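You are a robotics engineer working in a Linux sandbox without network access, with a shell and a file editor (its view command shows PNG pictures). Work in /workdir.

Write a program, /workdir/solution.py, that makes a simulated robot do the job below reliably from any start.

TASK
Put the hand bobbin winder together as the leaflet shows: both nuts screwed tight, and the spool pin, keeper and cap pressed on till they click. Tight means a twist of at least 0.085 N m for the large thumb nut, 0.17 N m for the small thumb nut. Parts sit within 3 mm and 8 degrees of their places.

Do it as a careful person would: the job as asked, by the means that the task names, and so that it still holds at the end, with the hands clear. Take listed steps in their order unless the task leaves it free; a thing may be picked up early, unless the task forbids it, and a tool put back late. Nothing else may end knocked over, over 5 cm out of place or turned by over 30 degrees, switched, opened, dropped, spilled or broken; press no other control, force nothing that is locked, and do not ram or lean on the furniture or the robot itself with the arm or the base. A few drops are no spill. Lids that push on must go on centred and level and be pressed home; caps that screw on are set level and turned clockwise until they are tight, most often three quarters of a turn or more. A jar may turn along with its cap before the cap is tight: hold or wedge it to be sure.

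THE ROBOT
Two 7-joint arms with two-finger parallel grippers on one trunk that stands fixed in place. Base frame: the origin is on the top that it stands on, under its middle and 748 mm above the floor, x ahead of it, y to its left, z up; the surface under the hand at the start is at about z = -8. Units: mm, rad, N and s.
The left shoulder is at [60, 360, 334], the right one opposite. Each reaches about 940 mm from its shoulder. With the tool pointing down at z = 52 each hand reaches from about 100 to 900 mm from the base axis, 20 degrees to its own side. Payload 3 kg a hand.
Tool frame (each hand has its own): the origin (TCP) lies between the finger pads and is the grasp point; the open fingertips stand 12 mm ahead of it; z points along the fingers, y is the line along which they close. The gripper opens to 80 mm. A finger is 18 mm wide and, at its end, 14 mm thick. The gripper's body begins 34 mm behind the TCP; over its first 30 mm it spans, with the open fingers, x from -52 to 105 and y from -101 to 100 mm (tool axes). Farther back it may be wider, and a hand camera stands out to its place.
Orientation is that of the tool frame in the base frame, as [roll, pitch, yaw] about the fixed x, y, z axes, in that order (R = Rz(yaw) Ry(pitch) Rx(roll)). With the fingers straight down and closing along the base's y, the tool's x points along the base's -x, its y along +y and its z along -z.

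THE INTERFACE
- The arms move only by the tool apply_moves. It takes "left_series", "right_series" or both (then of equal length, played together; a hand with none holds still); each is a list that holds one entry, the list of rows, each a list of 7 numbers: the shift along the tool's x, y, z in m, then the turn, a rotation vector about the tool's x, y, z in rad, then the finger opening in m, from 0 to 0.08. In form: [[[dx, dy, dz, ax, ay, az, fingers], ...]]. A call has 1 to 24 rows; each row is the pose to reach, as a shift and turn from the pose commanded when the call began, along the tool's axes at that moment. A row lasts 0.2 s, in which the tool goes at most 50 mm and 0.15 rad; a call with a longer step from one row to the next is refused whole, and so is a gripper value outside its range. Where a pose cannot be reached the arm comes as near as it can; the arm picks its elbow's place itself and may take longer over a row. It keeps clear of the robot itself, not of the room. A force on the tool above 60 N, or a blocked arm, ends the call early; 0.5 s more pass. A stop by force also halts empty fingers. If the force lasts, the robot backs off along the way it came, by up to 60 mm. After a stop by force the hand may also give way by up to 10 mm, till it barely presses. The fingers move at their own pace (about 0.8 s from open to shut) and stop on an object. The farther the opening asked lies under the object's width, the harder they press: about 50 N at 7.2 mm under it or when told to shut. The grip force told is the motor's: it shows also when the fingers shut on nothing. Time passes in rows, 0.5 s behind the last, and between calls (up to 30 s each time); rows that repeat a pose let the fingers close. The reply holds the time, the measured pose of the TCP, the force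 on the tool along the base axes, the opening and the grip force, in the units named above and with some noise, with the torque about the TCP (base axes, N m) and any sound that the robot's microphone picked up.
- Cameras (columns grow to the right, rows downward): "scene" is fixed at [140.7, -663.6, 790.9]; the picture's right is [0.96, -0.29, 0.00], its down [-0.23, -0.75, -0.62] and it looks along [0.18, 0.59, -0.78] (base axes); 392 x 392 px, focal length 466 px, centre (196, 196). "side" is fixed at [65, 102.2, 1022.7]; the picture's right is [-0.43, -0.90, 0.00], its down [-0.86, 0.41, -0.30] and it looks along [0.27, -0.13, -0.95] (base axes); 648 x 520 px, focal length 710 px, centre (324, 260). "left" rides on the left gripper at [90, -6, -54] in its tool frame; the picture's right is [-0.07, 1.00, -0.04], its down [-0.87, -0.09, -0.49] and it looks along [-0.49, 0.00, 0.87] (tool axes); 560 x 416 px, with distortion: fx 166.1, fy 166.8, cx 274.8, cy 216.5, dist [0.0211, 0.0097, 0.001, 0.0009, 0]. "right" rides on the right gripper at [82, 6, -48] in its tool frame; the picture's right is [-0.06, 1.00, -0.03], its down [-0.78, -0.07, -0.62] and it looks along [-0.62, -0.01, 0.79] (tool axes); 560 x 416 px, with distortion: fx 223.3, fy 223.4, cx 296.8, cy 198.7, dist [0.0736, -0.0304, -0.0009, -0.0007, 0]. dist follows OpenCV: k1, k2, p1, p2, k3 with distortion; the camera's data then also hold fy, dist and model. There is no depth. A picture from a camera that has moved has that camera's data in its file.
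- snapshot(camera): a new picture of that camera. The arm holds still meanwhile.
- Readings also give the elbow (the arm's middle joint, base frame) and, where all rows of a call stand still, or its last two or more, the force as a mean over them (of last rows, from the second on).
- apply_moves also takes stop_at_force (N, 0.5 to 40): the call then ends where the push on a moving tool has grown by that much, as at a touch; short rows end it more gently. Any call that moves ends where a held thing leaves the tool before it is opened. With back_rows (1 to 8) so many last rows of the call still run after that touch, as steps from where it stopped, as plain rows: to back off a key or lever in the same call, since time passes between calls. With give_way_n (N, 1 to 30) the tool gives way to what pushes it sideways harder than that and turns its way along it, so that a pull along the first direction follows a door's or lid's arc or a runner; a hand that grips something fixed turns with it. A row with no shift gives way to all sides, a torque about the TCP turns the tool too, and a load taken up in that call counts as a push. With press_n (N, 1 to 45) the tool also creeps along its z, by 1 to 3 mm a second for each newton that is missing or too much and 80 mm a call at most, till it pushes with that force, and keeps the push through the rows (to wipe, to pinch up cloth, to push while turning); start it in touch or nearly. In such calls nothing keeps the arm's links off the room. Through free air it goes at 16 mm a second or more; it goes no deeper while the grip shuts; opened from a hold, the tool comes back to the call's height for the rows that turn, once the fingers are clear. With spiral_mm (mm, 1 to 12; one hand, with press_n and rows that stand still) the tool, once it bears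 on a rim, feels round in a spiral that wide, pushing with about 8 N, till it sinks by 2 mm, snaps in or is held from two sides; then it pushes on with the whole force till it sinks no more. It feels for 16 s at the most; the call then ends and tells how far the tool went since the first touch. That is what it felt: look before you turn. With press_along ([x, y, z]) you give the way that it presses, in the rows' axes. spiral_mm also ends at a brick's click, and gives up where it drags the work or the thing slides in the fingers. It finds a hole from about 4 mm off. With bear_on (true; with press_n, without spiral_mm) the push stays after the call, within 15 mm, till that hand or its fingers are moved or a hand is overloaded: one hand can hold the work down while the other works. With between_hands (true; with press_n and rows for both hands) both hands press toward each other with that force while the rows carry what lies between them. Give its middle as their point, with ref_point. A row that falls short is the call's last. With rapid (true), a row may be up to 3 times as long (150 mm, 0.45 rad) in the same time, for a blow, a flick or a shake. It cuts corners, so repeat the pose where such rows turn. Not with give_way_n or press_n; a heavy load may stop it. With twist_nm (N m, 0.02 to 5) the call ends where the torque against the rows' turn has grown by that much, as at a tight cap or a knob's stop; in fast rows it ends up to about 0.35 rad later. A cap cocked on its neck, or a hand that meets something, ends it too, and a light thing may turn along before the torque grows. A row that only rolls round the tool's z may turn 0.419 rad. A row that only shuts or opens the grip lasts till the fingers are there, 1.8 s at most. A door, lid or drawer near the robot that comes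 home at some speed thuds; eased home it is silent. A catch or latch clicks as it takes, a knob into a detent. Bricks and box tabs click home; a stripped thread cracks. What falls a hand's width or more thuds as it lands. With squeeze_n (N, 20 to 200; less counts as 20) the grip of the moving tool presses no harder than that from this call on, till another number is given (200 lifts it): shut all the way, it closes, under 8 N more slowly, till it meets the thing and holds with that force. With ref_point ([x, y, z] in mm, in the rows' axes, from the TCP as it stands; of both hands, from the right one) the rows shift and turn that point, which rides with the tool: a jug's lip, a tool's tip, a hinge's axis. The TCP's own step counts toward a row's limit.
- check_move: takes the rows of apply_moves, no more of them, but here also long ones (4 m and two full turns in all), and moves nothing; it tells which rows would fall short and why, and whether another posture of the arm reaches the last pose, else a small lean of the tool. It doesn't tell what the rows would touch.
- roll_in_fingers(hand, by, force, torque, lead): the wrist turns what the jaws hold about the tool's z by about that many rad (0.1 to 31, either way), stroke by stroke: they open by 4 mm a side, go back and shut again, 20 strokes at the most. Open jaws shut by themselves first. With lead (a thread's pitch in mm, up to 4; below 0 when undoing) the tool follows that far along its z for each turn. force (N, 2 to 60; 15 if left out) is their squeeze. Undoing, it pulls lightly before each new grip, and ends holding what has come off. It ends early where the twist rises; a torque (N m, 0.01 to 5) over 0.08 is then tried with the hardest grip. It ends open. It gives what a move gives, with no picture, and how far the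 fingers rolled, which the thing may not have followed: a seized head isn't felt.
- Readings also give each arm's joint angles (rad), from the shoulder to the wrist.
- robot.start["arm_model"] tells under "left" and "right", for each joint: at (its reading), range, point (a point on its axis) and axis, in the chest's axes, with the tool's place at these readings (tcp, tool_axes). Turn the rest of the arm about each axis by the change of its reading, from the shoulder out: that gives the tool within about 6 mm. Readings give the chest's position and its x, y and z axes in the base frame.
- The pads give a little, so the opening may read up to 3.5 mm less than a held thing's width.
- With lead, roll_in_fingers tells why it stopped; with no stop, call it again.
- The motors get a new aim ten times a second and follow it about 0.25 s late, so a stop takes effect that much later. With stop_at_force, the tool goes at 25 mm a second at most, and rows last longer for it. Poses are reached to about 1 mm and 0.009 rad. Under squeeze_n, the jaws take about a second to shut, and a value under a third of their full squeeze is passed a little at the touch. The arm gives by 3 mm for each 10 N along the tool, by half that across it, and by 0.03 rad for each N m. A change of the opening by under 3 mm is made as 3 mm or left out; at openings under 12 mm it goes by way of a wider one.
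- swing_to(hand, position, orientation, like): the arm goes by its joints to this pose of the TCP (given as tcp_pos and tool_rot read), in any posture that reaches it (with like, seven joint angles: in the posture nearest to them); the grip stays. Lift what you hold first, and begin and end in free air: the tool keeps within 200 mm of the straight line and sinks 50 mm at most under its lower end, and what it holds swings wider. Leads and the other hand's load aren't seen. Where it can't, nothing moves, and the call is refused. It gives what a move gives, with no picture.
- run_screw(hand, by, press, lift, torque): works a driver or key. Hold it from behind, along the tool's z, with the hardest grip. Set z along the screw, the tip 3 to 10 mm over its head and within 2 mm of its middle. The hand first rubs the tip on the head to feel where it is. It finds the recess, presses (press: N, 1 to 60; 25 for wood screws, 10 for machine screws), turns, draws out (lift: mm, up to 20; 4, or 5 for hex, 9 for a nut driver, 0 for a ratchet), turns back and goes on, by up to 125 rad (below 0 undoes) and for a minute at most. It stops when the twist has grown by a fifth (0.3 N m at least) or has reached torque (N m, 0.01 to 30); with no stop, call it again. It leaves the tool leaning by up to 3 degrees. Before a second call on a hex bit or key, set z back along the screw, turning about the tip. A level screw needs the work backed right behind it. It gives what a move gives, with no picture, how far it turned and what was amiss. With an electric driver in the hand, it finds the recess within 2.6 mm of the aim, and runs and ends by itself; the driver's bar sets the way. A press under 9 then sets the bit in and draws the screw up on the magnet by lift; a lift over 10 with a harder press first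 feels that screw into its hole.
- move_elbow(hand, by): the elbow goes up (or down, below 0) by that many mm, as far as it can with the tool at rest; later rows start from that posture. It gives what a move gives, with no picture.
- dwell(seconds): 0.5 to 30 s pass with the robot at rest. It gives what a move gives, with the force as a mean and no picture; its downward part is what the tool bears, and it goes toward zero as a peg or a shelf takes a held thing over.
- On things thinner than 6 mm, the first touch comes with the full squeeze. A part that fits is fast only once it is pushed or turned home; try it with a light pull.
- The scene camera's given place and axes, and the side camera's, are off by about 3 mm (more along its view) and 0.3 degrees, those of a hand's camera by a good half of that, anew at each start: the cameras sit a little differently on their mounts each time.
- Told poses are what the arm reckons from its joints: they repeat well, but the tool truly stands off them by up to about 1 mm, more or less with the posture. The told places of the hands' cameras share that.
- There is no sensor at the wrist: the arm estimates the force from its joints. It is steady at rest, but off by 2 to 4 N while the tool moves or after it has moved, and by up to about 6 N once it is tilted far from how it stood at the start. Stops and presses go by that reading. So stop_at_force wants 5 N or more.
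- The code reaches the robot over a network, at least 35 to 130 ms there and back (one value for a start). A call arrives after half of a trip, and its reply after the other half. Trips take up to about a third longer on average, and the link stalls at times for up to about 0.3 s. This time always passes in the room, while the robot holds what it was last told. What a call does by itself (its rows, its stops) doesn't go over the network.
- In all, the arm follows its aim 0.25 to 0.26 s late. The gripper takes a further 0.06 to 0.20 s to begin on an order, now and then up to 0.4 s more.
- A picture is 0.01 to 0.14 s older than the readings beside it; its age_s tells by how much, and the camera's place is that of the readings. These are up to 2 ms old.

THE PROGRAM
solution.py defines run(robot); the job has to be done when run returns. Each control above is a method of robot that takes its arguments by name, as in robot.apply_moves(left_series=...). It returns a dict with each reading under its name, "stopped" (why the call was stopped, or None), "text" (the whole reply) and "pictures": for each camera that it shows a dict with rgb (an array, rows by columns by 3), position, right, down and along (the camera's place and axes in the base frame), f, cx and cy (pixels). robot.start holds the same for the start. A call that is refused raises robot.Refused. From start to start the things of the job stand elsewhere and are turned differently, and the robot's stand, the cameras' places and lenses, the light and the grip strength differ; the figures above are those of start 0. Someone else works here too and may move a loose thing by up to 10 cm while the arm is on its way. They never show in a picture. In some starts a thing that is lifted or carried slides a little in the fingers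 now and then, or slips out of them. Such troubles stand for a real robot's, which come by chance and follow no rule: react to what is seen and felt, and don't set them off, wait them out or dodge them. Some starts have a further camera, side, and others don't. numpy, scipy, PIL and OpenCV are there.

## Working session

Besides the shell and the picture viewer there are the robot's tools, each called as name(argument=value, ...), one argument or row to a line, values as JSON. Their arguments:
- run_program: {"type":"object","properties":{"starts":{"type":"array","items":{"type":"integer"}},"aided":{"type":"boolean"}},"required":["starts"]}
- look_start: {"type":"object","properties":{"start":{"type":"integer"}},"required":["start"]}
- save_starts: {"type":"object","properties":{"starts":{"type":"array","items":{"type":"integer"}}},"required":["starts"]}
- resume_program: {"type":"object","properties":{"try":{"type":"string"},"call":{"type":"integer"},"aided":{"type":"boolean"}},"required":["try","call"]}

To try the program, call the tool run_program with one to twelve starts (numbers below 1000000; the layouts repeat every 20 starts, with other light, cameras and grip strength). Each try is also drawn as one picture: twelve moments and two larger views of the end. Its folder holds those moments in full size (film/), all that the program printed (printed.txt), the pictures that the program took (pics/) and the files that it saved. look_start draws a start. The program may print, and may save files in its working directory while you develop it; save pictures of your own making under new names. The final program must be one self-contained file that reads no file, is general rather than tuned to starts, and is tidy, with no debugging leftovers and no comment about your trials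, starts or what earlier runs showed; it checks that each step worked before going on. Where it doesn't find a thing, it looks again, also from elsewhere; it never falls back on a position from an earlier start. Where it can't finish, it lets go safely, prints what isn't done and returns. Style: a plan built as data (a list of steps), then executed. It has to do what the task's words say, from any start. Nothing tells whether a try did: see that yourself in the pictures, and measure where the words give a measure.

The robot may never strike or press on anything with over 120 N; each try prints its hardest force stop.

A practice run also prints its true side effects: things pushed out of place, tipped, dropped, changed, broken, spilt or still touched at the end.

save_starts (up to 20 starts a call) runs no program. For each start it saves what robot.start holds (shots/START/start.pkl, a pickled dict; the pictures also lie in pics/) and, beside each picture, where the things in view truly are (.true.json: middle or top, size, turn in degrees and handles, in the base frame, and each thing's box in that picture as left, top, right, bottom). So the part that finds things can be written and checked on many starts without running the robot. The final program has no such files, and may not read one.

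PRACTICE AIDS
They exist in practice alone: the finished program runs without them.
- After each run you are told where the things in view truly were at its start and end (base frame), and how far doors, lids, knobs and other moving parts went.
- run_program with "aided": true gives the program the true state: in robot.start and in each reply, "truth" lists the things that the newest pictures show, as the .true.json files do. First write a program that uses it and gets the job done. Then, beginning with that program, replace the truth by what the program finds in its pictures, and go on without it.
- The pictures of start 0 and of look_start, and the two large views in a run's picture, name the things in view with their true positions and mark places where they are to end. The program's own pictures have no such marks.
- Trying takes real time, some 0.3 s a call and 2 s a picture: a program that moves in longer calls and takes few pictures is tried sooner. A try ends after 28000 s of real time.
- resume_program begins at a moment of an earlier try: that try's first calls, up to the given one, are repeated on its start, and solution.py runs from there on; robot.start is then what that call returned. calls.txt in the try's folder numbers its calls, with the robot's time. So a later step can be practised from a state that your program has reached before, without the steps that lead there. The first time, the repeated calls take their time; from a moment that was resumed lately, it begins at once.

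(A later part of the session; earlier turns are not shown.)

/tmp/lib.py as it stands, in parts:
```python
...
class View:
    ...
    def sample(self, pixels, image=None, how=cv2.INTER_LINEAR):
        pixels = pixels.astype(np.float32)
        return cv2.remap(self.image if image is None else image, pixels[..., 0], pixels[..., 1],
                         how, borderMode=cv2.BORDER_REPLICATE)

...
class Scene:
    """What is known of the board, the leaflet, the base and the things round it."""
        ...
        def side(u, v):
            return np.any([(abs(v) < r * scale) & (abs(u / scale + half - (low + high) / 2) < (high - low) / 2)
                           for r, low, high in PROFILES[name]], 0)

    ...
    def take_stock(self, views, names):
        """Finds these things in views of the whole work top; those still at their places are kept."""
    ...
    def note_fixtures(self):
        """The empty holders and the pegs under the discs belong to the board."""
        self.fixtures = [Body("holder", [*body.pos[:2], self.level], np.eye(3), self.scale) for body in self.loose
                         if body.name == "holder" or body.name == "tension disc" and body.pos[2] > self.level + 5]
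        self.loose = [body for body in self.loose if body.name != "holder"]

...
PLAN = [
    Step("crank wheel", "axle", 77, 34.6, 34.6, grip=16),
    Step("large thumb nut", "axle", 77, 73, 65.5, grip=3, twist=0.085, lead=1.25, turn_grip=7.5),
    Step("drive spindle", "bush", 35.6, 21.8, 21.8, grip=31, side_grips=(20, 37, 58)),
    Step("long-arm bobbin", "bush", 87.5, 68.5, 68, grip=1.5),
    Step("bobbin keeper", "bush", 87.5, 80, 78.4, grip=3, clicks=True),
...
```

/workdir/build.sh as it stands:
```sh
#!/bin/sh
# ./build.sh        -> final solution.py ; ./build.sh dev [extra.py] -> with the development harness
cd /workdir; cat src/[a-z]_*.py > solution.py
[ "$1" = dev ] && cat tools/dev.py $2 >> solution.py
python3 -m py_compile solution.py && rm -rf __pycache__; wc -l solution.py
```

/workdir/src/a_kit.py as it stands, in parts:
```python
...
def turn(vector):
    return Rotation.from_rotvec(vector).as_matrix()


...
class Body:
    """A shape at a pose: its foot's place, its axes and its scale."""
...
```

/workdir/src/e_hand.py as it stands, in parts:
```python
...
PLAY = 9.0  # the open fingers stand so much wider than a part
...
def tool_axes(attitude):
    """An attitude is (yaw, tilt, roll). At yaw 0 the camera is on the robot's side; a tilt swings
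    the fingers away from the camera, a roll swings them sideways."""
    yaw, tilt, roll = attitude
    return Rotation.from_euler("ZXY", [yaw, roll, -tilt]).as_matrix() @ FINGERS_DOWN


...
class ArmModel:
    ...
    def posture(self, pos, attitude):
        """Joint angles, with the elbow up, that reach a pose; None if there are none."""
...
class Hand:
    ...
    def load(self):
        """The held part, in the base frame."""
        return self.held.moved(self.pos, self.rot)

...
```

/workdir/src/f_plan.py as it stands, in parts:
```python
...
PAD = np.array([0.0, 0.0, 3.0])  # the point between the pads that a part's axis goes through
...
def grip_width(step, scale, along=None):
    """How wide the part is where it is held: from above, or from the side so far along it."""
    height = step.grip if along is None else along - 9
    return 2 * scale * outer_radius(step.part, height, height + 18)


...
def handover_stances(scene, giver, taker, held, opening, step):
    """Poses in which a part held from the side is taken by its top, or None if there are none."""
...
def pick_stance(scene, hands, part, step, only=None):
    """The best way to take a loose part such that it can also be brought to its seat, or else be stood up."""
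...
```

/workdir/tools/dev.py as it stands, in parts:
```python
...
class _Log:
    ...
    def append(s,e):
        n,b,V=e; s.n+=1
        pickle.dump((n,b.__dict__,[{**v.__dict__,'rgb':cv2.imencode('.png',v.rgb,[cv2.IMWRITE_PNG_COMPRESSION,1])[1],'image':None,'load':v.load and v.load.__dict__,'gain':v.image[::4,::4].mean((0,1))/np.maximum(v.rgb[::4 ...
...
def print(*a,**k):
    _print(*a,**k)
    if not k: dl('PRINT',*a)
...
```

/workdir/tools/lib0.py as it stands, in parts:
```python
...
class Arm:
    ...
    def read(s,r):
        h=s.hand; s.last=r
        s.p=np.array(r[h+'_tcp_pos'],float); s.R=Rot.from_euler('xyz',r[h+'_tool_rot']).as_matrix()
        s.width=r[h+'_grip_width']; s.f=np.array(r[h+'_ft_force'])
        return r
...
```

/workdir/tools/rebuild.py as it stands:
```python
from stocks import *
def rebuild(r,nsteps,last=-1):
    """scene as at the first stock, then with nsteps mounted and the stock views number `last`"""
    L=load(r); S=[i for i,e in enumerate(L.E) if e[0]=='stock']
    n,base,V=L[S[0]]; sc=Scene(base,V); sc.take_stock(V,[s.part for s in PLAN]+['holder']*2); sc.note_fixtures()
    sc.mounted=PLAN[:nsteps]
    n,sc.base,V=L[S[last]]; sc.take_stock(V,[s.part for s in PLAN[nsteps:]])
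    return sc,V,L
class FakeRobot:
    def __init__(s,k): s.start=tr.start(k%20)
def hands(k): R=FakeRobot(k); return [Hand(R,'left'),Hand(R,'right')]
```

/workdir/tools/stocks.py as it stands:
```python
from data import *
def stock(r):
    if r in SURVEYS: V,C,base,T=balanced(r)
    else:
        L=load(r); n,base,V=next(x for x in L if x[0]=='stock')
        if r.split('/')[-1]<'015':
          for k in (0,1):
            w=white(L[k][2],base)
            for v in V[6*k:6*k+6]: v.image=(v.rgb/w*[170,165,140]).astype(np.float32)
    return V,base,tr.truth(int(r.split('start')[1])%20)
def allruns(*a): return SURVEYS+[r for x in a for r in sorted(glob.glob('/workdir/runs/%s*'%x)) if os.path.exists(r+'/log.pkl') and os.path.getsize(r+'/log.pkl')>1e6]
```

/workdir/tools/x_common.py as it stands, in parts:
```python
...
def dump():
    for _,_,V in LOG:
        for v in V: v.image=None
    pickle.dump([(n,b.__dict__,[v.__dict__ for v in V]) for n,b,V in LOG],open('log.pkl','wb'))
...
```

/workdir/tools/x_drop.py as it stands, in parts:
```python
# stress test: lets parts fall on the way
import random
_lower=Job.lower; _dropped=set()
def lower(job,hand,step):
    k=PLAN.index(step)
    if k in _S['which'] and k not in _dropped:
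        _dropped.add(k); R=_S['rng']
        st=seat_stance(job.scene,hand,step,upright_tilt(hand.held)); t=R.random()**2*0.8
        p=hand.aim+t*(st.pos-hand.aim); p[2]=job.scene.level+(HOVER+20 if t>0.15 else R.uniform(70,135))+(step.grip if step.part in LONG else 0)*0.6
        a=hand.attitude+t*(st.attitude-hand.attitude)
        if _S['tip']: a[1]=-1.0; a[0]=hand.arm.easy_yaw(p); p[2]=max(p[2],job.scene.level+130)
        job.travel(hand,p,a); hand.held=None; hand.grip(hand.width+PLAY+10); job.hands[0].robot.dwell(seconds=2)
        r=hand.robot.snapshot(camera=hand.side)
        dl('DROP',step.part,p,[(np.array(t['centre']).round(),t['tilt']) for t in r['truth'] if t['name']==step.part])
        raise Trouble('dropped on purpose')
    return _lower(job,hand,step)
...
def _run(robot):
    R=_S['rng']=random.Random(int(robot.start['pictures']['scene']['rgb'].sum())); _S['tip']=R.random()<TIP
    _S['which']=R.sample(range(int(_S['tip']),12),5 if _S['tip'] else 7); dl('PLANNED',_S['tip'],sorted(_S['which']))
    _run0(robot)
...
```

```bash
cd /workdir && mkdir -p v/scenes && cat > tools/planreg.py <<'E'
from rebuild import *
from multiprocessing import Pool
R={}
for r in allruns('01','02','03'):
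    if '/030_start107' not in r and not r.split('/')[-1][:3] in('025','026','027','028'): R[int(r.split('start')[1])%20]=r
def one(k):
    f='/workdir/v/scenes/%d.pkl'%k
    if not os.path.exists(f):
        try: V,base,T=stock(R[k])
        except StopIteration: return k,'no stock',R[k]
        sc=Scene(base,V); sc.take_stock(V,[s.part for s in PLAN]+['holder']*2); sc.note_fixtures(); pickle.dump(sc,open(f,'wb'))
    sc=pickle.load(open(f,'rb')); H=hands(k); out=[]; t=time.time()
    for st in PLAN:
        b=next(b for b in sc.loose if b.name==st.part); s=pick_stance(sc,H,b,st)
        out.append('%s%4.1f%s'%(s.hand.side[0],s.cost,' .:*#'[int(round(abs(s.attitude[1])/0.15))]) if s else ' NONE ')
        sc.loose.remove(b); sc.mounted.append(st)
    return '%2d'%k,' '.join(out),round(time.time()-t)
with Pool(2) as p:
    for x in p.imap(one,sorted(R)): print(*x,flush=True)
E
./py < tools/planreg.py; ./py <<'E'
from rebuild import *
sc=pickle.load(open('/tmp/sc102.pkl','rb')); H=hands(102)
b=next(b for b in sc.loose if b.name=='spool pin'); s=pick_stance(sc,H,b,PLAN[9]); print(s and (s.hand.side,s.pos,s.attitude,s.cost))
E
```

```text
 0 r 1.3  l 3.9. l 1.8  r 2.2  l 1.3  l 3.1  l 2.8  r 2.9. l 1.7  l 3.7  l 1.4  r 1.3  5
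 1 r 1.3  l 1.3  r 1.8  l 2.2  r 1.4  r 4.5. r 4.7: r 4.2. l 3.0. l 2.4  l 1.4  l 2.2  5
 2 r 1.3  l 2.3  r 1.8  l 1.4  l 1.9  l 3.3. l 3.2. r 3.0. r 1.3  r 1.7  l 1.3  r 1.5  5
 3 r 1.3  r 4.9: r 1.6  r 2.4  r 1.5  r 4.1. r 4.3  r 3.2. l 2.0  l 1.1  r 1.4  l 2.4  3
 4 r 1.4  l 1.4  l 1.6  l 1.9  l 1.3  l 3.1. l 1.9  r 3.1. l 1.4  r 1.6  l 1.4  r 1.5  2
 5 r 1.3  r 3.2. l 1.8  l 1.4  r 1.3  l 3.0. l 2.3  l 3.3. r 1.3  l 0.7  r 1.3  r 1.3  3
 6 r 1.4  r 1.3  l 1.8  r 1.4  r 2.0  l 3.8. l 2.7  r 2.9. l 1.4  l 0.8  l 1.4  l 2.3  3
 7 r 1.3  l 3.1  l 1.6  r 1.3  l 3.9. l 3.0. l 1.9  r 2.8  l 1.3  r 1.5  r 1.5  r 3.3. 4
 8 r 1.3  l 3.7  l 2.4  r 1.4  l 2.4  r 4.4. r 4.1. r 4.2. r 1.8  l 1.7. l 1.3  r 2.6  4
 9 r 1.3  r 2.9. r 1.6  r 1.4  l 1.4  l 3.2. r 4.1: r 3.0. r 1.7  r 2.0  l 1.4  r 1.3  4
10 r 1.3  r 1.3  l 1.8  r 1.9  l 2.0  l 3.1. l 3.2. l 2.0  r 1.3  l 0.7  l 1.3  r 1.3  3
11 r 1.3  r 1.3  l 1.7  l 1.5  r 1.3  l 3.4. l 2.5  l 2.6  l 3.2  l 0.7  l 1.4  l 2.3  3
12 r 1.3  l 2.1  r 1.7  l 4.2* r 1.3  r 4.4. r 4.7. r 3.2. r 1.3  l 4.3  l 1.4  l 1.4  4
13 r 1.4  l 2.1  l 1.9  l 1.5  r 1.3  l 3.7. l 2.7  l 2.1  r 1.4  l 0.7  l 1.3  r 1.6  2
14 r 1.3  l 2.0  r 1.7  r 1.6  r 1.3  l 3.1. l 3.6. r 3.3. r 1.9  l 1.3  l 1.4  r 3.5: 3
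15 r 1.3  l 2.5  r 2.2  l 2.1  r 2.2  l 3.1. l 3.2. l 3.9. l 4.5. l 1.2  l 1.4  r 1.3  3
16 r 1.3  l 1.6  r 1.7  r 2.0  l 1.3  l 4.6* l 3.9. r 3.0. l 2.2  l 0.9  l 1.4  r 1.3  3
17 r 1.3  r 1.3  l 1.8  l 1.4  l 1.7  l 4.4: l 3.0  l 2.1  l 2.2  l 2.1  l 1.3  l 1.6  2
18 r 1.3  r 3.7. l 1.8  l 1.4  r 3.5. l 3.0  l 2.0  l 1.7  r 1.3  l 1.2  l 1.3  l 2.0  2
19 r 1.4  r 1.3  r 2.0  r 2.0  l 1.4  l 3.1. l 2.8  r 2.7  l 2.0  l 1.6  l 1.4  r 3.6: 7
('left', array([420.45, -51.05,  72.79]), array([-1.04,  0.04, -0.63]), np.float64(6.774559376191059))
```

```bash
cd /workdir && python3 - <<'E'
s=open('tools/x_drop.py').read()
s=s.replace("_S['which']=R.sample(range(int(_S['tip']),12),5 if _S['tip'] else 7)","_S['which']=[0,1,2,3]").replace("TIP=0.4","TIP=0.0\nPLAN[:]=[PLAN[i] for i in (9,10,0,2)]\nJob.wanted=lambda j:[s.part for s in _ALL if s not in j.scene.mounted]").replace("import random","import random\n_ALL=list(PLAN)").replace("t=R.random()**2*0.8","t=R.random()*0.85")
open('tools/x_drop2.py','w').write(s)
E
./build.sh dev tools/x_drop2.py
```

```text
1713 solution.py
```

run_program(
  starts=[104,105,108,109,112,113,118,119],
  aided=true,
)

```text
start 104: the program ran to its end; ended at 1148 s after 728 calls; force stops 0; side effects: handwinder spindle was dropped, not set down; picture: runs/031_start104/film.png
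truly, at the start (base frame, mm): crank wheel middle [492.0, -90.0, 28.0], turned -133.0 degrees; drive spindle middle [478.0, 149.0, 42.0], turned 17.0 degrees; long-arm bobbin middle [302.0, -272.0, 15.0], turned 26.0 degrees; tension disc middle [395.0, 303.0, 24.0], turned -98.0 degrees; tension disc middle [396.0, 372.0, 24.0], turned -91.0 degrees; tension spring middle [525.0, -300.0, 17.0], turned 72.0 degrees; large spool middle [512.0, 78.0, 40.0], turned 179.0 degrees; large thumb nut middle [313.0, -149.0, 16.0], turned -14.0 degrees; bobbin keeper middle [449.0, 437.0, 17.0], turned 13.0 degrees; small thumb nut middle [411.0, 416.0, 16.0], turned 30.0 degrees; spool pin middle [327.0, 337.0, 22.0], turned 148.0 degrees; spool cap middle [527.0, -199.0, 18.0], turned -155.0 degrees; bobbin winder leaflet middle [664.0, 43.0, 132.0], turned -91.0 degrees; winder base middle [355.0, 49.0, 48.0], turned -91.0 degrees; project board middle [389.0, 49.0, 14.0], turned -91.0 degrees
truly, at the end (base frame, mm): crank wheel middle [358.0, 0.0, 62.0], turned -61.0 degrees; drive spindle middle [343.0, 72.0, 49.0], turned -47.0 degrees; long-arm bobbin middle [302.0, -273.0, 15.0], turned 26.0 degrees; tension disc middle [395.0, 303.0, 24.0], turned -98.0 degrees; tension disc middle [396.0, 372.0, 24.0], turned -91.0 degrees; tension spring middle [525.0, -300.0, 17.0], turned 72.0 degrees; large spool middle [390.0, 131.0, 84.0], turned -43.0 degrees; large thumb nut middle [313.0, -149.0, 16.0], turned -14.0 degrees; bobbin keeper middle [449.0, 436.0, 17.0], turned 13.0 degrees; small thumb nut middle [411.0, 416.0, 16.0], turned 30.0 degrees; spool pin middle [390.0, 132.0, 80.0], turned -169.0 degrees; spool cap middle [527.0, -199.0, 18.0], turned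 -155.0 degrees; laundry tub middle [569.0, -861.0, 34.0], turned -87.0 degrees
spool pin: dropped on purpose
large spool: dropped on purpose
crank wheel: dropped on purpose
drive spindle: it can't be passed from hand to hand
drive spindle: dropped on purpose
drive spindle: no hand can get at it
drive spindle: no hand can get at it
drive spindle: no hand can get at it
drive spindle: no hand can get at it
drive spindle: no hand can get at it
Stopped: the drive spindle could not be put on. Not done: drive spindle
confirmed 3 real 931 cpu 98 mem 259

start 105: the program ran to its end; ended at 963 s after 588 calls; force stops 0; side effects: none; picture: runs/031_start105/film.png
truly, at the start (base frame, mm): crank wheel middle [514.0, -248.0, 23.0], turned 72.0 degrees; drive spindle middle [514.0, 28.0, 37.0], turned 4.0 degrees; long-arm bobbin middle [451.0, 322.0, 10.0], turned -14.0 degrees; tension disc middle [377.0, 187.0, 19.0], turned -67.0 degrees; tension disc middle [369.0, 256.0, 19.0], turned 96.0 degrees; tension spring middle [359.0, 324.0, 13.0], turned 150.0 degrees; large spool middle [529.0, -132.0, 35.0], turned -174.0 degrees; large thumb nut middle [350.0, -422.0, 12.0], turned -43.0 degrees; bobbin keeper middle [549.0, -411.0, 12.0], turned 124.0 degrees; small thumb nut middle [384.0, -269.0, 12.0], turned -22.0 degrees; spool pin middle [513.0, 231.0, 18.0], turned -102.0 degrees; spool cap middle [446.0, -429.0, 13.0], turned -95.0 degrees; bobbin winder leaflet middle [679.0, -35.0, 128.0], turned -83.0 degrees; project board middle [406.0, -66.0, 9.0], turned -83.0 degrees; winder base middle [372.0, -70.0, 43.0], turned -83.0 degrees
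truly, at the end (base frame, mm): crank wheel middle [381.0, -119.0, 58.0], turned 0.0 degrees; drive spindle middle [346.0, -61.0, 59.0], turned 109.0 degrees; long-arm bobbin middle [450.0, 322.0, 10.0], turned -14.0 degrees; tension disc middle [377.0, 187.0, 19.0], turned -67.0 degrees; tension disc middle [369.0, 256.0, 19.0], turned 96.0 degrees; tension spring middle [359.0, 324.0, 13.0], turned 150.0 degrees; large spool middle [395.0, 17.0, 80.0], turned -98.0 degrees; large thumb nut middle [350.0, -422.0, 12.0], turned -43.0 degrees; bobbin keeper middle [549.0, -411.0, 12.0], turned 124.0 degrees; small thumb nut middle [384.0, -269.0, 12.0], turned -22.0 degrees; spool pin middle [396.0, 17.0, 75.0], turned -86.0 degrees; spool cap middle [446.0, -429.0, 13.0], turned -95.0 degrees; door lever middle [720.0, 857.0, 276.0], turned to -0.0 degrees (shut 0.0, open 40.0)
truly, parts that move: door lever turns from 0 (shut) to 40 (open) degrees: -0 at the start, -0 to -0 on the way, -0 at the end
spool pin: dropped on purpose
large spool: dropped on purpose
large spool: it is not seen at its place
crank wheel: dropped on purpose
drive spindle: dropped on purpose
drive spindle: there is no room for the hand at its seat
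The winder is put together.
confirmed 4 real 820 cpu 68 mem 258

start 108: the program ran to its end; ended at 1050 s after 650 calls; force stops 0; side effects: none; picture: runs/031_start108/film.png
truly, at the start (base frame, mm): crank wheel middle [446.0, -227.0, 20.0], turned 21.0 degrees; drive spindle middle [413.0, -36.0, 34.0], turned -62.0 degrees; long-arm bobbin middle [421.0, -364.0, 7.0], turned 26.0 degrees; tension disc middle [321.0, 256.0, 16.0], turned -95.0 degrees; tension disc middle [314.0, 324.0, 16.0], turned -98.0 degrees; tension spring middle [261.0, 361.0, 10.0], turned -101.0 degrees; large spool middle [444.0, 201.0, 32.0], turned 71.0 degrees; large thumb nut middle [322.0, -376.0, 9.0], turned -20.0 degrees; bobbin keeper middle [362.0, -346.0, 9.0], turned 38.0 degrees; small thumb nut middle [268.0, 263.0, 9.0], turned -140.0 degrees; spool pin middle [461.0, 365.0, 9.0], turned 139.0 degrees; spool cap middle [309.0, -157.0, 10.0], turned -57.0 degrees; bobbin winder leaflet middle [620.0, 30.0, 125.0], turned -84.0 degrees; project board middle [347.0, 2.0, 6.0], turned -84.0 degrees; winder base middle [313.0, -2.0, 40.0], turned -84.0 degrees
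truly, at the end (base frame, mm): crank wheel middle [322.0, -50.0, 54.0], turned 6.0 degrees; drive spindle middle [347.0, 42.0, 33.0], turned 14.0 degrees; long-arm bobbin middle [421.0, -364.0, 7.0], turned 26.0 degrees; tension disc middle [322.0, 256.0, 16.0], turned -95.0 degrees; tension disc middle [315.0, 325.0, 16.0], turned -98.0 degrees; tension spring middle [262.0, 362.0, 10.0], turned -101.0 degrees; large spool middle [338.0, 86.0, 77.0], turned 78.0 degrees; large thumb nut middle [322.0, -375.0, 9.0], turned -20.0 degrees; bobbin keeper middle [362.0, -346.0, 9.0], turned 38.0 degrees; small thumb nut middle [269.0, 263.0, 9.0], turned -140.0 degrees; spool pin middle [338.0, 85.0, 72.0], turned -16.0 degrees; spool cap middle [310.0, -156.0, 10.0], turned -57.0 degrees; door lever middle [673.0, 921.0, 273.0], turned to -0.0 degrees (shut 0.0, open 40.0)
truly, parts that move: door lever turns from 0 (shut) to 40 (open) degrees: -0 at the start, -0 to -0 on the way, -0 at the end
spool pin: dropped on purpose
large spool: dropped on purpose
crank wheel: dropped on purpose
drive spindle: dropped on purpose
drive spindle: no hand can get at it
drive spindle: no hand can get at it
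drive spindle: no hand can get at it
drive spindle: no hand can get at it
drive spindle: no hand can get at it
drive spindle: no hand can get at it
Stopped: the drive spindle could not be put on. Not done: drive spindle
confirmed 3 real 824 cpu 82 mem 258

start 109: the program ran to its end; ended at 736 s after 456 calls; force stops 0; side effects: handwinder spindle is still touched; picture: runs/031_start109/film.png
truly, at the start (base frame, mm): crank wheel middle [462.0, -222.0, 21.0], turned -121.0 degrees; drive spindle middle [319.0, 61.0, 35.0], turned 25.0 degrees; long-arm bobbin middle [505.0, -318.0, 8.0], turned -136.0 degrees; tension disc middle [318.0, 168.0, 17.0], turned -65.0 degrees; tension disc middle [312.0, 235.0, 17.0], turned -100.0 degrees; tension spring middle [460.0, -402.0, 11.0], turned 27.0 degrees; large spool middle [471.0, 84.0, 33.0], turned -130.0 degrees; large thumb nut middle [373.0, -417.0, 10.0], turned -98.0 degrees; bobbin keeper middle [396.0, 223.0, 10.0], turned 91.0 degrees; small thumb nut middle [278.0, 208.0, 10.0], turned 150.0 degrees; spool pin middle [240.0, 260.0, 15.0], turned 43.0 degrees; spool cap middle [505.0, -396.0, 11.0], turned 135.0 degrees; bobbin winder leaflet middle [616.0, -56.0, 126.0], turned -84.0 degrees; project board middle [342.0, -83.0, 7.0], turned -84.0 degrees; winder base middle [309.0, -86.0, 40.0], turned -84.0 degrees
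truly, at the end (base frame, mm): crank wheel middle [318.0, -135.0, 55.0], turned -100.0 degrees; drive spindle middle [319.0, 60.0, 59.0], turned 25.0 degrees; long-arm bobbin middle [505.0, -318.0, 8.0], turned -136.0 degrees; tension disc middle [318.0, 168.0, 17.0], turned -65.0 degrees; tension disc middle [312.0, 235.0, 17.0], turned -100.0 degrees; tension spring middle [460.0, -402.0, 11.0], turned 27.0 degrees; large spool middle [334.0, -2.0, 76.0], turned 109.0 degrees; large thumb nut middle [373.0, -417.0, 10.0], turned -98.0 degrees; bobbin keeper middle [396.0, 223.0, 10.0], turned 91.0 degrees; small thumb nut middle [278.0, 208.0, 10.0], turned 150.0 degrees; spool pin middle [334.0, -2.0, 72.0], turned -101.0 degrees; spool cap middle [505.0, -396.0, 11.0], turned 135.0 degrees; winder base middle [309.0, -88.0, 40.0], turned -84.0 degrees; project board middle [342.0, -83.0, 7.0], turned -84.0 degrees; bobbin winder leaflet middle [616.0, -56.0, 126.0], turned -84.0 degrees; door lever middle [673.0, 835.0, 274.0], turned to -0.0 degrees (shut 0.0, open 40.0)
truly, parts that move: door lever turns from 0 (shut) to 40 (open) degrees: -0 at the start, -0 to -0 on the way, -0 at the end
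spool pin: dropped on purpose
large spool: it slipped out of the fingers
crank wheel: dropped on purpose
EXC AttributeError("'NoneType' object has no attribute 'pos'")
confirmed 3 real 670 cpu 58 mem 259

start 112: the program ran to its end; ended at 1186 s after 684 calls; force stops 0; side effects: none; picture: runs/031_start112/film.png
truly, at the start (base frame, mm): crank wheel middle [421.0, -139.0, 25.0], turned 30.0 degrees; drive spindle middle [425.0, 4.0, 39.0], turned -76.0 degrees; long-arm bobbin middle [314.0, 409.0, 13.0], turned -33.0 degrees; tension disc middle [304.0, 300.0, 21.0], turned 108.0 degrees; tension disc middle [299.0, 366.0, 21.0], turned 79.0 degrees; tension spring middle [238.0, 203.0, 15.0], turned -115.0 degrees; large spool middle [447.0, 96.0, 37.0], turned 58.0 degrees; large thumb nut middle [344.0, -294.0, 14.0], turned -42.0 degrees; bobbin keeper middle [477.0, -242.0, 14.0], turned 54.0 degrees; small thumb nut middle [409.0, -249.0, 14.0], turned 120.0 degrees; spool pin middle [445.0, 314.0, 14.0], turned -60.0 degrees; spool cap middle [318.0, -153.0, 15.0], turned 54.0 degrees; bobbin winder leaflet middle [598.0, 74.0, 130.0], turned -85.0 degrees; project board middle [324.0, 51.0, 12.0], turned -85.0 degrees; winder base middle [291.0, 49.0, 44.0], turned -85.0 degrees
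truly, at the end (base frame, mm): crank wheel middle [299.0, 2.0, 59.0], turned 101.0 degrees; drive spindle middle [266.0, 58.0, 60.0], turned 44.0 degrees; long-arm bobbin middle [314.0, 409.0, 13.0], turned -33.0 degrees; tension disc middle [304.0, 300.0, 21.0], turned 108.0 degrees; tension disc middle [299.0, 366.0, 21.0], turned 79.0 degrees; tension spring middle [238.0, 203.0, 15.0], turned -115.0 degrees; large spool middle [317.0, 133.0, 80.0], turned -24.0 degrees; large thumb nut middle [344.0, -294.0, 14.0], turned -42.0 degrees; bobbin keeper middle [477.0, -242.0, 14.0], turned 54.0 degrees; small thumb nut middle [409.0, -249.0, 14.0], turned 120.0 degrees; spool pin middle [317.0, 133.0, 76.0], turned 48.0 degrees; spool cap middle [318.0, -153.0, 15.0], turned 54.0 degrees; laundry tub middle [597.0, -834.0, 34.0], turned -81.0 degrees
spool pin: dropped on purpose
large spool: dropped on purpose
crank wheel: dropped on purpose
drive spindle: dropped on purpose
The winder is put together.
confirmed 4 real 972 cpu 176 mem 269

start 113: the program ran to its end; ended at 923 s after 570 calls; force stops 0; side effects: handwinder spindle is still touched; picture: runs/031_start113/film.png
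truly, at the start (base frame, mm): crank wheel middle [487.0, -124.0, 22.0], turned 0.0 degrees; drive spindle middle [443.0, 152.0, 36.0], turned -2.0 degrees; long-arm bobbin middle [480.0, 369.0, 10.0], turned -72.0 degrees; tension disc middle [380.0, 318.0, 19.0], turned -84.0 degrees; tension disc middle [377.0, 385.0, 19.0], turned -84.0 degrees; tension spring middle [456.0, 453.0, 12.0], turned 100.0 degrees; large spool middle [500.0, 184.0, 34.0], turned -43.0 degrees; large thumb nut middle [316.0, -298.0, 11.0], turned 24.0 degrees; bobbin keeper middle [414.0, -283.0, 12.0], turned -9.0 degrees; small thumb nut middle [494.0, -314.0, 11.0], turned 162.0 degrees; spool pin middle [424.0, 433.0, 17.0], turned -22.0 degrees; spool cap middle [500.0, -272.0, 13.0], turned -68.0 degrees; bobbin winder leaflet middle [666.0, 76.0, 128.0], turned -88.0 degrees; project board middle [391.0, 69.0, 9.0], turned -87.0 degrees; winder base middle [358.0, 68.0, 42.0], turned -87.0 degrees
truly, at the end (base frame, mm): crank wheel middle [364.0, 20.0, 56.0], turned -45.0 degrees; drive spindle middle [443.0, 152.0, 62.0], turned -2.0 degrees; long-arm bobbin middle [480.0, 369.0, 10.0], turned -72.0 degrees; tension disc middle [380.0, 318.0, 19.0], turned -84.0 degrees; tension disc middle [377.0, 385.0, 19.0], turned -84.0 degrees; tension spring middle [456.0, 453.0, 12.0], turned 100.0 degrees; large spool middle [386.0, 151.0, 78.0], turned -9.0 degrees; large thumb nut middle [316.0, -298.0, 11.0], turned 24.0 degrees; bobbin keeper middle [414.0, -283.0, 12.0], turned -9.0 degrees; small thumb nut middle [494.0, -314.0, 11.0], turned 162.0 degrees; spool pin middle [387.0, 151.0, 74.0], turned 118.0 degrees; spool cap middle [500.0, -272.0, 13.0], turned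 -68.0 degrees; project board middle [391.0, 69.0, 9.0], turned -87.0 degrees; winder base middle [358.0, 68.0, 42.0], turned -87.0 degrees; bobbin winder leaflet middle [666.0, 76.0, 128.0], turned -88.0 degrees; laundry tub middle [631.0, -826.0, 28.0], turned -83.0 degrees
spool pin: dropped on purpose
spool pin: the left arm fell short of its goal
large spool: dropped on purpose
crank wheel: dropped on purpose
EXC AttributeError("'NoneType' object has no attribute 'pos'")
confirmed 3 real 756 cpu 98 mem 259

start 118: the program ran to its end; ended at 1192 s after 654 calls; force stops 0; side effects: none; picture: runs/031_start118/film.png
truly, at the start (base frame, mm): crank wheel middle [437.0, -196.0, 24.0], turned -84.0 degrees; drive spindle middle [498.0, -18.0, 38.0], turned -97.0 degrees; long-arm bobbin middle [440.0, 280.0, 11.0], turned -16.0 degrees; tension disc middle [394.0, 280.0, 20.0], turned 105.0 degrees; tension disc middle [397.0, 350.0, 20.0], turned 97.0 degrees; tension spring middle [418.0, 382.0, 14.0], turned -127.0 degrees; large spool middle [505.0, 153.0, 36.0], turned 69.0 degrees; large thumb nut middle [340.0, -367.0, 13.0], turned 92.0 degrees; bobbin keeper middle [542.0, -259.0, 3.0], turned 53.0 degrees; small thumb nut middle [457.0, -316.0, 13.0], turned -90.0 degrees; spool pin middle [480.0, 426.0, 12.0], turned -76.0 degrees; spool cap middle [311.0, -291.0, 14.0], turned 134.0 degrees; bobbin winder leaflet middle [657.0, 10.0, 128.0], turned -93.0 degrees; project board middle [382.0, 22.0, 10.0], turned -93.0 degrees; winder base middle [347.0, 24.0, 44.0], turned -93.0 degrees
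truly, at the end (base frame, mm): crank wheel middle [349.0, -26.0, 59.0], turned -104.0 degrees; drive spindle middle [513.0, 386.0, 17.0], turned 64.0 degrees; long-arm bobbin middle [440.0, 280.0, 11.0], turned -16.0 degrees; tension disc middle [396.0, 281.0, 24.0], turned 108.0 degrees; tension disc middle [398.0, 350.0, 20.0], turned 97.0 degrees; tension spring middle [418.0, 382.0, 14.0], turned -127.0 degrees; large spool middle [386.0, 106.0, 81.0], turned -31.0 degrees; large thumb nut middle [340.0, -367.0, 13.0], turned 92.0 degrees; bobbin keeper middle [542.0, -259.0, 3.0], turned 53.0 degrees; small thumb nut middle [457.0, -316.0, 13.0], turned -90.0 degrees; spool pin middle [385.0, 107.0, 77.0], turned 112.0 degrees; spool cap middle [311.0, -291.0, 14.0], turned 134.0 degrees; laundry tub middle [540.0, -891.0, 32.0], turned -89.0 degrees
spool pin: dropped on purpose
large spool: dropped on purpose
crank wheel: dropped on purpose
drive spindle: dropped on purpose
drive spindle: it can't be passed from hand to hand
drive spindle: it can't be passed from hand to hand
drive spindle: it can't be passed from hand to hand
drive spindle: it can't be passed from hand to hand
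drive spindle: it can't be passed from hand to hand
drive spindle: it can't be passed from hand to hand
Stopped: the drive spindle could not be put on. Not done: drive spindle
confirmed 3 real 958 cpu 101 mem 259

start 119: the program ran to its end; ended at 958 s after 569 calls; force stops 0; side effects: none; picture: runs/031_start119/film.png
truly, at the start (base frame, mm): crank wheel middle [403.0, -312.0, 22.0], turned 127.0 degrees; drive spindle middle [480.0, -101.0, 35.0], turned 70.0 degrees; long-arm bobbin middle [333.0, 262.0, 10.0], turned 48.0 degrees; tension disc middle [365.0, 163.0, 18.0], turned -89.0 degrees; tension disc middle [369.0, 228.0, 18.0], turned -112.0 degrees; tension spring middle [434.0, -395.0, 12.0], turned 83.0 degrees; large spool middle [477.0, 12.0, 33.0], turned -32.0 degrees; large thumb nut middle [437.0, -454.0, 11.0], turned 51.0 degrees; bobbin keeper middle [400.0, 260.0, 12.0], turned 83.0 degrees; small thumb nut middle [306.0, -296.0, 11.0], turned 27.0 degrees; spool pin middle [486.0, 168.0, 17.0], turned 32.0 degrees; spool cap middle [317.0, -458.0, 12.0], turned 71.0 degrees; bobbin winder leaflet middle [618.0, -109.0, 128.0], turned -92.0 degrees; project board middle [350.0, -79.0, 9.0], turned -94.0 degrees; winder base middle [317.0, -77.0, 41.0], turned -94.0 degrees
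truly, at the end (base frame, mm): crank wheel middle [318.0, -124.0, 54.0], turned 82.0 degrees; drive spindle middle [294.0, -64.0, 56.0], turned -42.0 degrees; long-arm bobbin middle [333.0, 262.0, 10.0], turned 48.0 degrees; tension disc middle [365.0, 163.0, 18.0], turned -89.0 degrees; tension disc middle [369.0, 228.0, 18.0], turned -112.0 degrees; tension spring middle [434.0, -395.0, 12.0], turned 83.0 degrees; large spool middle [354.0, 1.0, 75.0], turned -6.0 degrees; large thumb nut middle [437.0, -454.0, 11.0], turned 51.0 degrees; bobbin keeper middle [400.0, 260.0, 12.0], turned 83.0 degrees; small thumb nut middle [306.0, -296.0, 11.0], turned 27.0 degrees; spool pin middle [354.0, 0.0, 71.0], turned -42.0 degrees; spool cap middle [317.0, -458.0, 12.0], turned 71.0 degrees
spool pin: dropped on purpose
large spool: dropped on purpose
crank wheel: dropped on purpose
drive spindle: dropped on purpose
drive spindle: it can't be passed from hand to hand
The winder is put together.
confirmed 4 real 792 cpu 66 mem 260
```

```bash
cd /workdir; W=190 ./dv 031_start118 "STEP drive" | grep -v "swing_to\|locate_base\|sight_load\|dwell\|stock" | head -40; tail -n 12 runs/031_start109/dev.txt | cut -c1-150; grep -B6 "fell short" runs/031_start113/dev.txt | cut -c1-300;  grep -B6 -A5 "not seen" runs/031_start105/dev.txt | cut -c1-200
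```

```text
 763 #433 STEP drive spindle
 788 #447 follow 28 drive spindle [498.45 -18.48 37.87] [-0.27 0.15 -0.23] ax [0. 0. 1.] q 0.76 TRUE-est [-0.2 0.3 0.4] tilt 0
 788 #447 stance left [498.18 -18.33 47.65] [-0.7 -0. 0. ] cost 2.2
 801 #453 left {'squeeze_n': 200.0} [498.5,-18.6,47.7] F [-0.2,-1.0,-0.3] M 0.17 w 16.4 
 801 #453 held [0.25 -0. 42.78] tilt -0.004
 808 #457 left [385.5,16.8,179.3] F [0.3,0.2,-1.1] M -0.1 w 35.5 heard: thud
 810 #459 DROP drive spindle [385.52 17.21 179.3 ] [(array([450.,99.,17.]),101)]
 810 #459 PRINT drive spindle: dropped on purpose
 890 #510 follow 30 drive spindle [449.51 97.94 16.42] [-0.5 -0.44 2.88] ax [0.64 0.73 -0.22] q 0.61 TRUE-est [1. 1.5 -2.3] tilt 101
 890 #510 stance left [454.78 102.54 26.12] [0.83 -0.45 0.12] cost 30.6
 902 #516 left {'squeeze_n': 200.0} [454.6,102.5,26.6] F [0.1,-1.1,-0.7] M 0.22 w 16.0 
 902 #516 held [35.38 -0. 17.22] tilt 1.344
 904 #517 PRINT drive spindle: it can't be passed from hand to hand
 920 #524 left [510.8,376.4,34.2] F [-1.5,-0.2,0.6] M 0.05 w 16.0 stopped by force
 943 #537 follow 31 drive spindle [508.21 378.74 24.33] [3.22 -0.79 -7.86] ax [0.76 -0.63 -0.19] q 0.65 TRUE-est [0.6 0. -0.5] tilt 101
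 943 #537 stance left [501.7 386.02 21.96] [-0.69 0. 0. ] cost 25.7
 956 #543 left {'squeeze_n': 200.0} [501.7,385.7,22.1] F [-1.2,-1.0,-1.1] M 0.02 w 24.2 
 956 #543 held [19.66 0. -0.69] tilt 1.765
 957 #544 PRINT drive spindle: it can't be passed from hand to hand
 966 #548 left [497.9,386.1,22.1] F [1.0,0.0,0.1] M 0.09 w 24.2 stopped by force
 989 #559 follow 32 drive spindle [507.04 377.65 16.49] [-0.44 0.39 0.46] ax [0.7 -0.67 -0.24] q 0.56 TRUE-est [1.4 -0. -1. ] tilt 101
 989 #559 stance left [496.89 387.28 22.89] [2.38 -0.3 0. ] cost 27.5
1005 #566 left {'squeeze_n': 200.0} [497.5,386.9,22.5] F [-0.8,-2.2,0.3] M 0.21 w 24.2 
1005 #566 held [-17.54 0. -7.81] tilt -2.113
1006 #567 PRINT drive spindle: it can't be passed from hand to hand
1022 #572 left [515.9,372.4,35.5] F [0.7,-0.4,-0.8] M 0.16 w 24.2 stopped by force
1042 #584 follow 33 drive spindle [508.17 379.53 26.47] [-1.13 1.19 -9.77] ax [-0.72 0.66 -0.22] q 0.58 TRUE-est [-1. 1.3 0.3] tilt 101
1042 #584 stance left [516.29 372.21 22.59] [-0.74 0. 0. ] cost 27.7
1056 #590 left {'squeeze_n': 200.0} [516.0,372.1,21.8] F [0.9,0.1,-0.8] M 0.18 w 24.2 
1056 #590 held [-19.46 0. -2.24] tilt -1.797
1058 #591 PRINT drive spindle: it can't be passed from hand to hand
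1067 #595 left [517.5,371.3,22.1] F [0.7,-0.5,-1.1] M 0.05 w 24.2 stopped by force
1093 #607 follow 34 drive spindle [508.39 379.75 17. ] [-0.58 -0.07 -0.35] ax [-0.72 0.66 -0.19] q 0.60 TRUE-est [0.2 1.3 -0.6] tilt 101
1093 #607 stance left [515.93 369.69 26.83] [-3.84 0. -0.24] cost 28.8
1105 #613 left {'squeeze_n': 200.0} [515.8,369.7,26.9] F [-0.3,-0.5,-1.3] M -0.15 w 24.2 
1105 #613 held [19.54 -0. 4.07] tilt 1.770
1107 #614 PRINT drive spindle: it can't be passed from hand to hand
1122 #619 left [498.7,388.1,27.2] F [0.6,0.2,-1.1] M 0.06 w 24.2 stopped by force
1151 #636 follow 35 drive spindle [507.95 379.61 16.67] [0.06 0.31 0.75] ax [0.71 -0.67 -0.2 ] q 0.55 TRUE-est [1. 0.1 -0.4] tilt 101
1151 #636 stance left [498.16 389.16 22.9 ] [2.39 -0.3 0. ] cost 29.5
    hand = attempt and self.find_on_post(step) or self.bring(step)
                                                  ~~~~~~~~~~^^^^^^
  File "solution.py", line 1512, in bring
    self.lower(hand, step)
    ~~~~~~~~~~^^^^^^^^^^^^
  File "solution.py", line 1697, in lower
    p=hand.aim+t*(st.pos-hand.aim); p[2]=job.scene.level+(HOVER+20 if t>0.15 else R.uniform(70,135))+(step.grip if step.part in LONG else 0)*0.6
                  ^^^^^^
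AttributeError: 'NoneType' object has no attribute 'pos'

 736 #456 PRINT EXC AttributeError("'NoneType' object has no attribute 'pos'")
 736 #456 PRINT confirmed 3 real 670 cpu 58 mem 259
 288 #169     off aim left [ 4.5   2.25 -9.29] [404.5 300.5 165.1] [-1.57  0.93  0.  ] [-1.41  0.8   1.1   2.38 -2.85 -0.57  1.1 ]
 289 #170     apply_moves left  [403.9, 299.1, 174.0] F [-0.7, -1.1, 0.7] M -0.03 w 4.2 left hand out of reach, approached as far as the arm can: row 1 (row 1: joint 5, 6 at its end (1 is at the shoulder); short by 21.0 mm and 0.0 rad)
 290 #171     apply_moves left  [422.5, 297.3, 215.6] F [-0.6, -0.6, 1.0] M 0.01 w 4.2 left hand out of reach, approached as far as the arm can: row 4 (row 4: joint 5, 6 at its end (1 is at the shoulder); short by 8.0 mm and 0.052 rad)
 292 #172     apply_moves left  [412.9, 296.5, 197.6] F [0.6, -1.9, 0.3] M -0.02 w 4.2 left hand out of reach, approached as far as the arm can: row 3 (row 3: joint 5, 6 at its end (1 is at the shoulder); short by 8.0 mm and 0.105 rad)
 292 #173     apply_moves left  [412.4, 295.4, 201.1] F [1.7, -0.7, 0.6] M -0.11 w 4.2 left hand out of reach, approached as far as the arm can: row 1 (row 1: joint 5, 6 at its end (1 is at the shoulder); short by 25.0 mm and 0.0 rad)
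 293 #174     apply_moves left  [418.4, 294.2, 215.1] F [0.2, -0.5, 1.0] M -0.02 w 4.2 left hand out of reach, approached as far as the arm can: row 2 (row 2: joint 5, 6 at its end (1 is at the shoulder); short by 7.0 mm and 0.052 rad)
 293 #174 PRINT spool pin: the left arm fell short of its goal
 522 #319   sight_load 19 [0. 0. 0.]
 522 #319   fit 20 aim_at_post spool pin d [-0.31 -0.27 -0.62] w [-0.27 -0.04  0.  ] q 0.79 TRUE-est [ 0.7  0.2 -0.4] tilt 0
 546 #327     apply_moves left  [395.8, 16.8, 95.7] F [-1.5, -0.7, 3.0] M 0.05 w 38.9 stopped by force
 546 #327   lowered [-84.48  34.27  44.49] rest 45.7 [-1.58 -0.01  0.  ]
 553 #334   fit 21 locate_base base d [ 0.09 -0.34 -0.45] w [ 0.    0.   -0.01] q 0.88 s 0.9831
 553 #334   fit 22 <genexpr> large spool d [-0.85 -0.07 -1.22] w [0. 0. 0.] q 0.45 TRUE-est [0.1 0.3 1. ] tilt 0
 553 #334 PRINT large spool: it is not seen at its place
 561 #338     swing_to left  [359.9, 620.3, 290.1] F [-1.3, -0.4, 1.8] M 0.1 w 79.8 
 565 #340     swing_to left  [359.9, 620.4, 290.2] F [0.6, -0.5, 2.0] M 0.07 w 79.8 
 567 #341     swing_to right  [360.2, -620.2, 290.0] F [0.8, 0.2, -0.1] M 0.07 w 57.5 
 574 #343     swing_to right  [395.6, 16.8, 160.3] F [1.5, -0.2, -0.7] M -0.07 w 57.5 
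 580 #349   fit 23 locate_base base d [-0.32 -0.1  -0.07] w [ 0.    0.   -0.21] q 0.83 s 0.9823
```

```bash
cd /workdir && python3 - <<'E'
import re,glob,collections,numpy as np
P=collections.defaultdict(list);A=collections.defaultdict(list)
for f in sorted(glob.glob('runs/029*/dev.txt')+glob.glob('runs/03*/dev.txt')):
    G=collections.defaultdict(list)
    for l in open(f):
        m=re.search(r'#(\d+) .*<genexpr> (.*?) d .* q ([\d.]+) TRUE-est \[(.*?)\]',l)
        if m: G[m[1],m[2]].append((float(m[3]),np.linalg.norm([float(x) for x in m[4].split()][:2])))
    for (n,name),v in G.items():
        q,e=max(v); (P if e<8 else A)[name].append(q)
for k in P: print(k,len(P[k]),sorted(P[k])[:5],'absent',sorted(A[k])[-4:])
E
sed -n '/STEP spool pin/,/fell short/p' runs/031_start113/dev.txt | sed 's/  */ /g' | cut -c1-250 | head -22
```

```text
crank wheel 22 [0.7, 0.7, 0.73, 0.73, 0.77] absent [0.12, 0.12, 0.13, 0.14]
large thumb nut 17 [0.67, 0.71, 0.72, 0.72, 0.74] absent [0.33, 0.34, 0.35, 0.36]
drive spindle 16 [0.74, 0.78, 0.79, 0.81, 0.82] absent [0.33, 0.34, 0.36, 0.37]
long-arm bobbin 13 [0.78, 0.78, 0.8, 0.82, 0.83] absent [0.29, 0.31, 0.37, 0.44]
bobbin keeper 22 [0.7, 0.72, 0.81, 0.84, 0.87] absent [0.32, 0.33, 0.4, 0.46]
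tension disc 35 [0.59, 0.61, 0.62, 0.63, 0.67] absent [0.16, 0.25]
tension spring 15 [0.34, 0.37, 0.43, 0.44, 0.48] absent [0.28, 0.32, 0.33, 0.35]
small thumb nut 12 [0.79, 0.81, 0.81, 0.82, 0.82] absent [0.21, 0.21, 0.31, 0.35]
spool pin 17 [0.73, 0.77, 0.77, 0.79, 0.8] absent [0.19, 0.19, 0.2, 0.21]
large spool 18 [0.45, 0.63, 0.66, 0.68, 0.68] absent [0.26, 0.29, 0.33, 0.4]
spool cap 10 [0.75, 0.78, 0.79, 0.81, 0.82] absent []
 92 #64 STEP spool pin
 124 #65 swing_to right [360.1, -620.2, 290.1] F [-3.3, -1.8, -0.7] M -0.08 w 80.1 
 129 #71 follow 3 spool pin [424.5 433.41 18.34] [ 0.45 -0.18 -0.49] ax [ 0.91 -0.37 -0.2 ] q 0.79 TRUE-est [-0.9 -0.2 -0.8] tilt 102
 129 #71 stance left [397.76 444.18 26.81] [-0.38 0. 0. ] cost 0.9
 143 #79 apply_moves left {'squeeze_n': 200.0} [398.0, 444.4, 27.0] F [0.2, -0.8, 1.9] M 0.1 w 34.6 
 143 #79 held [17.03 -0. -0.16] tilt 1.766
 151 #83 swing_to left [400.5, 298.2, 174.6] F [-0.5, -0.5, 0.0] M -0.04 w 34.6 
 155 #85 swing_to right [359.7, -620.3, 290.3] F [-1.9, 1.7, -0.4] M 0.01 w 80.1 
 165 #92 fit 4 hand_over spool pin d [ 0.09 -0.42 -0.44] w [ 1.23 -10.91 9.82] q 0.62 TRUE-est [-0.6 0.1 -0.5] tilt 49
 174 #97 apply_moves right {'squeeze_n': 200.0} [399.3, 244.5, 215.2] F [-5.3, -0.5, -0.7] M -0.59 w 5.7 
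 174 #97 held [-1.23 -0. 84.13] tilt -0.010
 182 #101 swing_to left [360.2, 620.4, 289.4] F [0.4, -1.1, 1.7] M -0.06 w 54.6 
 186 #103 swing_to left [360.3, 619.9, 289.6] F [1.4, -1.2, 0.9] M 0.09 w 54.6 
 189 #105 apply_moves right [396.1, 216.7, 205.3] F [-1.5, 1.3, 0.9] M -0.4 w 24.7 heard: thud
 192 #106 dwell right [396.1, 216.7, 205.2] F [-1.6, 1.3, 0.9] M -0.41 w 24.7 
 192 #107 DROP spool pin [395.67 216.89 204.99] [(array([424., 323., 17.]), 102)]
 192 #107 PRINT spool pin: dropped on purpose
 202 #112 swing_to right [360.8, -619.5, 289.9] F [-2.2, 0.1, 0.3] M -0.21 w 24.7 
 205 #114 swing_to right [360.7, -619.1, 290.4] F [-2.2, -2.2, -1.2] M -0.09 w 24.7 
 210 #116 swing_to left [360.7, 620.1, 289.2] F [0.1, 0.3, 0.4] M 0.05 w 79.6 
 216 #118 swing_to left [469.9, 80.0, 195.3] F [0.9, -1.4, 0.9] M 0.0 w 79.6 
 227 #130 swing_to left [340.3, 439.9, 195.2] F [1.5, 1.1, 0.7] M -0.01 w 79.6 
```

```bash
cd /workdir && ./py <<'E'
from rebuild import *
for k in (18,13,4,9):
  sc=pickle.load(open('v/scenes/%d.pkl'%k,'rb')); H=hands(k)
  for n,along in ((2,20),(9,42),(10,14)):
    st=PLAN[n]; sc.mounted=PLAN[:n]; out=[]
    for g,t in (H,H[::-1]):
      for ut in (1.3,1.57,1.77,1.9,-1.6,-1.77,-2.1,-2.35):
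        rot=turn([0,np.pi+ut,0]); held=Body(st.part,PAD-along*sc.scale*rot[:,2],rot,sc.scale)
        r=handover_stances(sc,g,t,held,grip_width(st,sc.scale,along)+PLAY,st)
        out.append('%d/%.2f'%((r[0].pos[1]-sc.base.pos[1])*g.arm.sign,min(s.hand.arm.posture(s.pos-b*tool_axes(s.attitude)[:,2],s.attitude)[5] for s in r for b in (0,90))) if r else '--')
    print(k,st.part[-7:],*out)
print(H[0].arm.low,H[0].arm.high)
E
```

```text
18 spindle -- -- -- -- -- -- -- -- -- -- -- -- -- -- -- --
18 ool pin 230/0.39 230/0.39 230/0.39 230/0.39 230/0.54 230/0.45 230/0.39 230/0.39 230/0.43 230/0.43 230/0.43 230/0.43 230/0.59 230/0.50 230/0.43 230/0.43
18 e spool 230/0.45 230/0.38 230/0.38 230/0.38 150/0.62 230/0.45 230/0.38 230/0.38 230/0.50 230/0.42 230/0.42 230/0.42 230/0.59 230/0.50 230/0.42 230/0.42
13 spindle -- -- -- -- -- -- -- -- -- -- -- -- -- -- -- --
13 ool pin 230/0.36 230/0.36 230/0.36 230/0.36 230/0.49 230/0.41 230/0.36 230/0.36 230/0.47 230/0.47 230/0.47 230/0.47 230/0.64 230/0.55 230/0.47 230/0.47
13 e spool 230/0.41 230/0.35 230/0.35 230/0.35 230/0.49 230/0.41 230/0.35 230/0.35 230/0.54 230/0.46 230/0.46 230/0.46 230/0.64 230/0.54 230/0.46 230/0.46
4 spindle -- -- -- -- -- -- -- -- -- -- -- -- -- -- -- --
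4 ool pin 230/0.37 230/0.37 230/0.37 230/0.37 230/0.50 230/0.43 230/0.37 230/0.37 230/0.45 230/0.45 230/0.45 230/0.45 230/0.62 230/0.53 230/0.45 230/0.45
4 e spool 230/0.42 230/0.36 230/0.36 230/0.36 230/0.50 230/0.42 230/0.36 230/0.36 230/0.52 230/0.44 230/0.44 230/0.44 230/0.61 230/0.52 230/0.44 230/0.44
9 spindle -- -- -- -- -- -- -- -- -- -- -- -- -- -- -- --
9 ool pin 230/0.48 230/0.48 230/0.48 230/0.48 230/0.66 230/0.57 230/0.48 230/0.48 230/0.35 230/0.35 230/0.35 230/0.35 230/0.47 230/0.40 230/0.35 230/0.35
9 e spool 230/0.53 230/0.48 230/0.48 230/0.48 230/0.66 230/0.56 230/0.48 230/0.48 230/0.39 230/0.34 230/0.34 230/0.34 230/0.47 230/0.39 230/0.34 230/0.34
[-2.71 -1.63 -2.71  0.95 -2.71 -0.46 -3.53] [2.71 1.63 2.71 2.98 2.71 3.   1.96]
```

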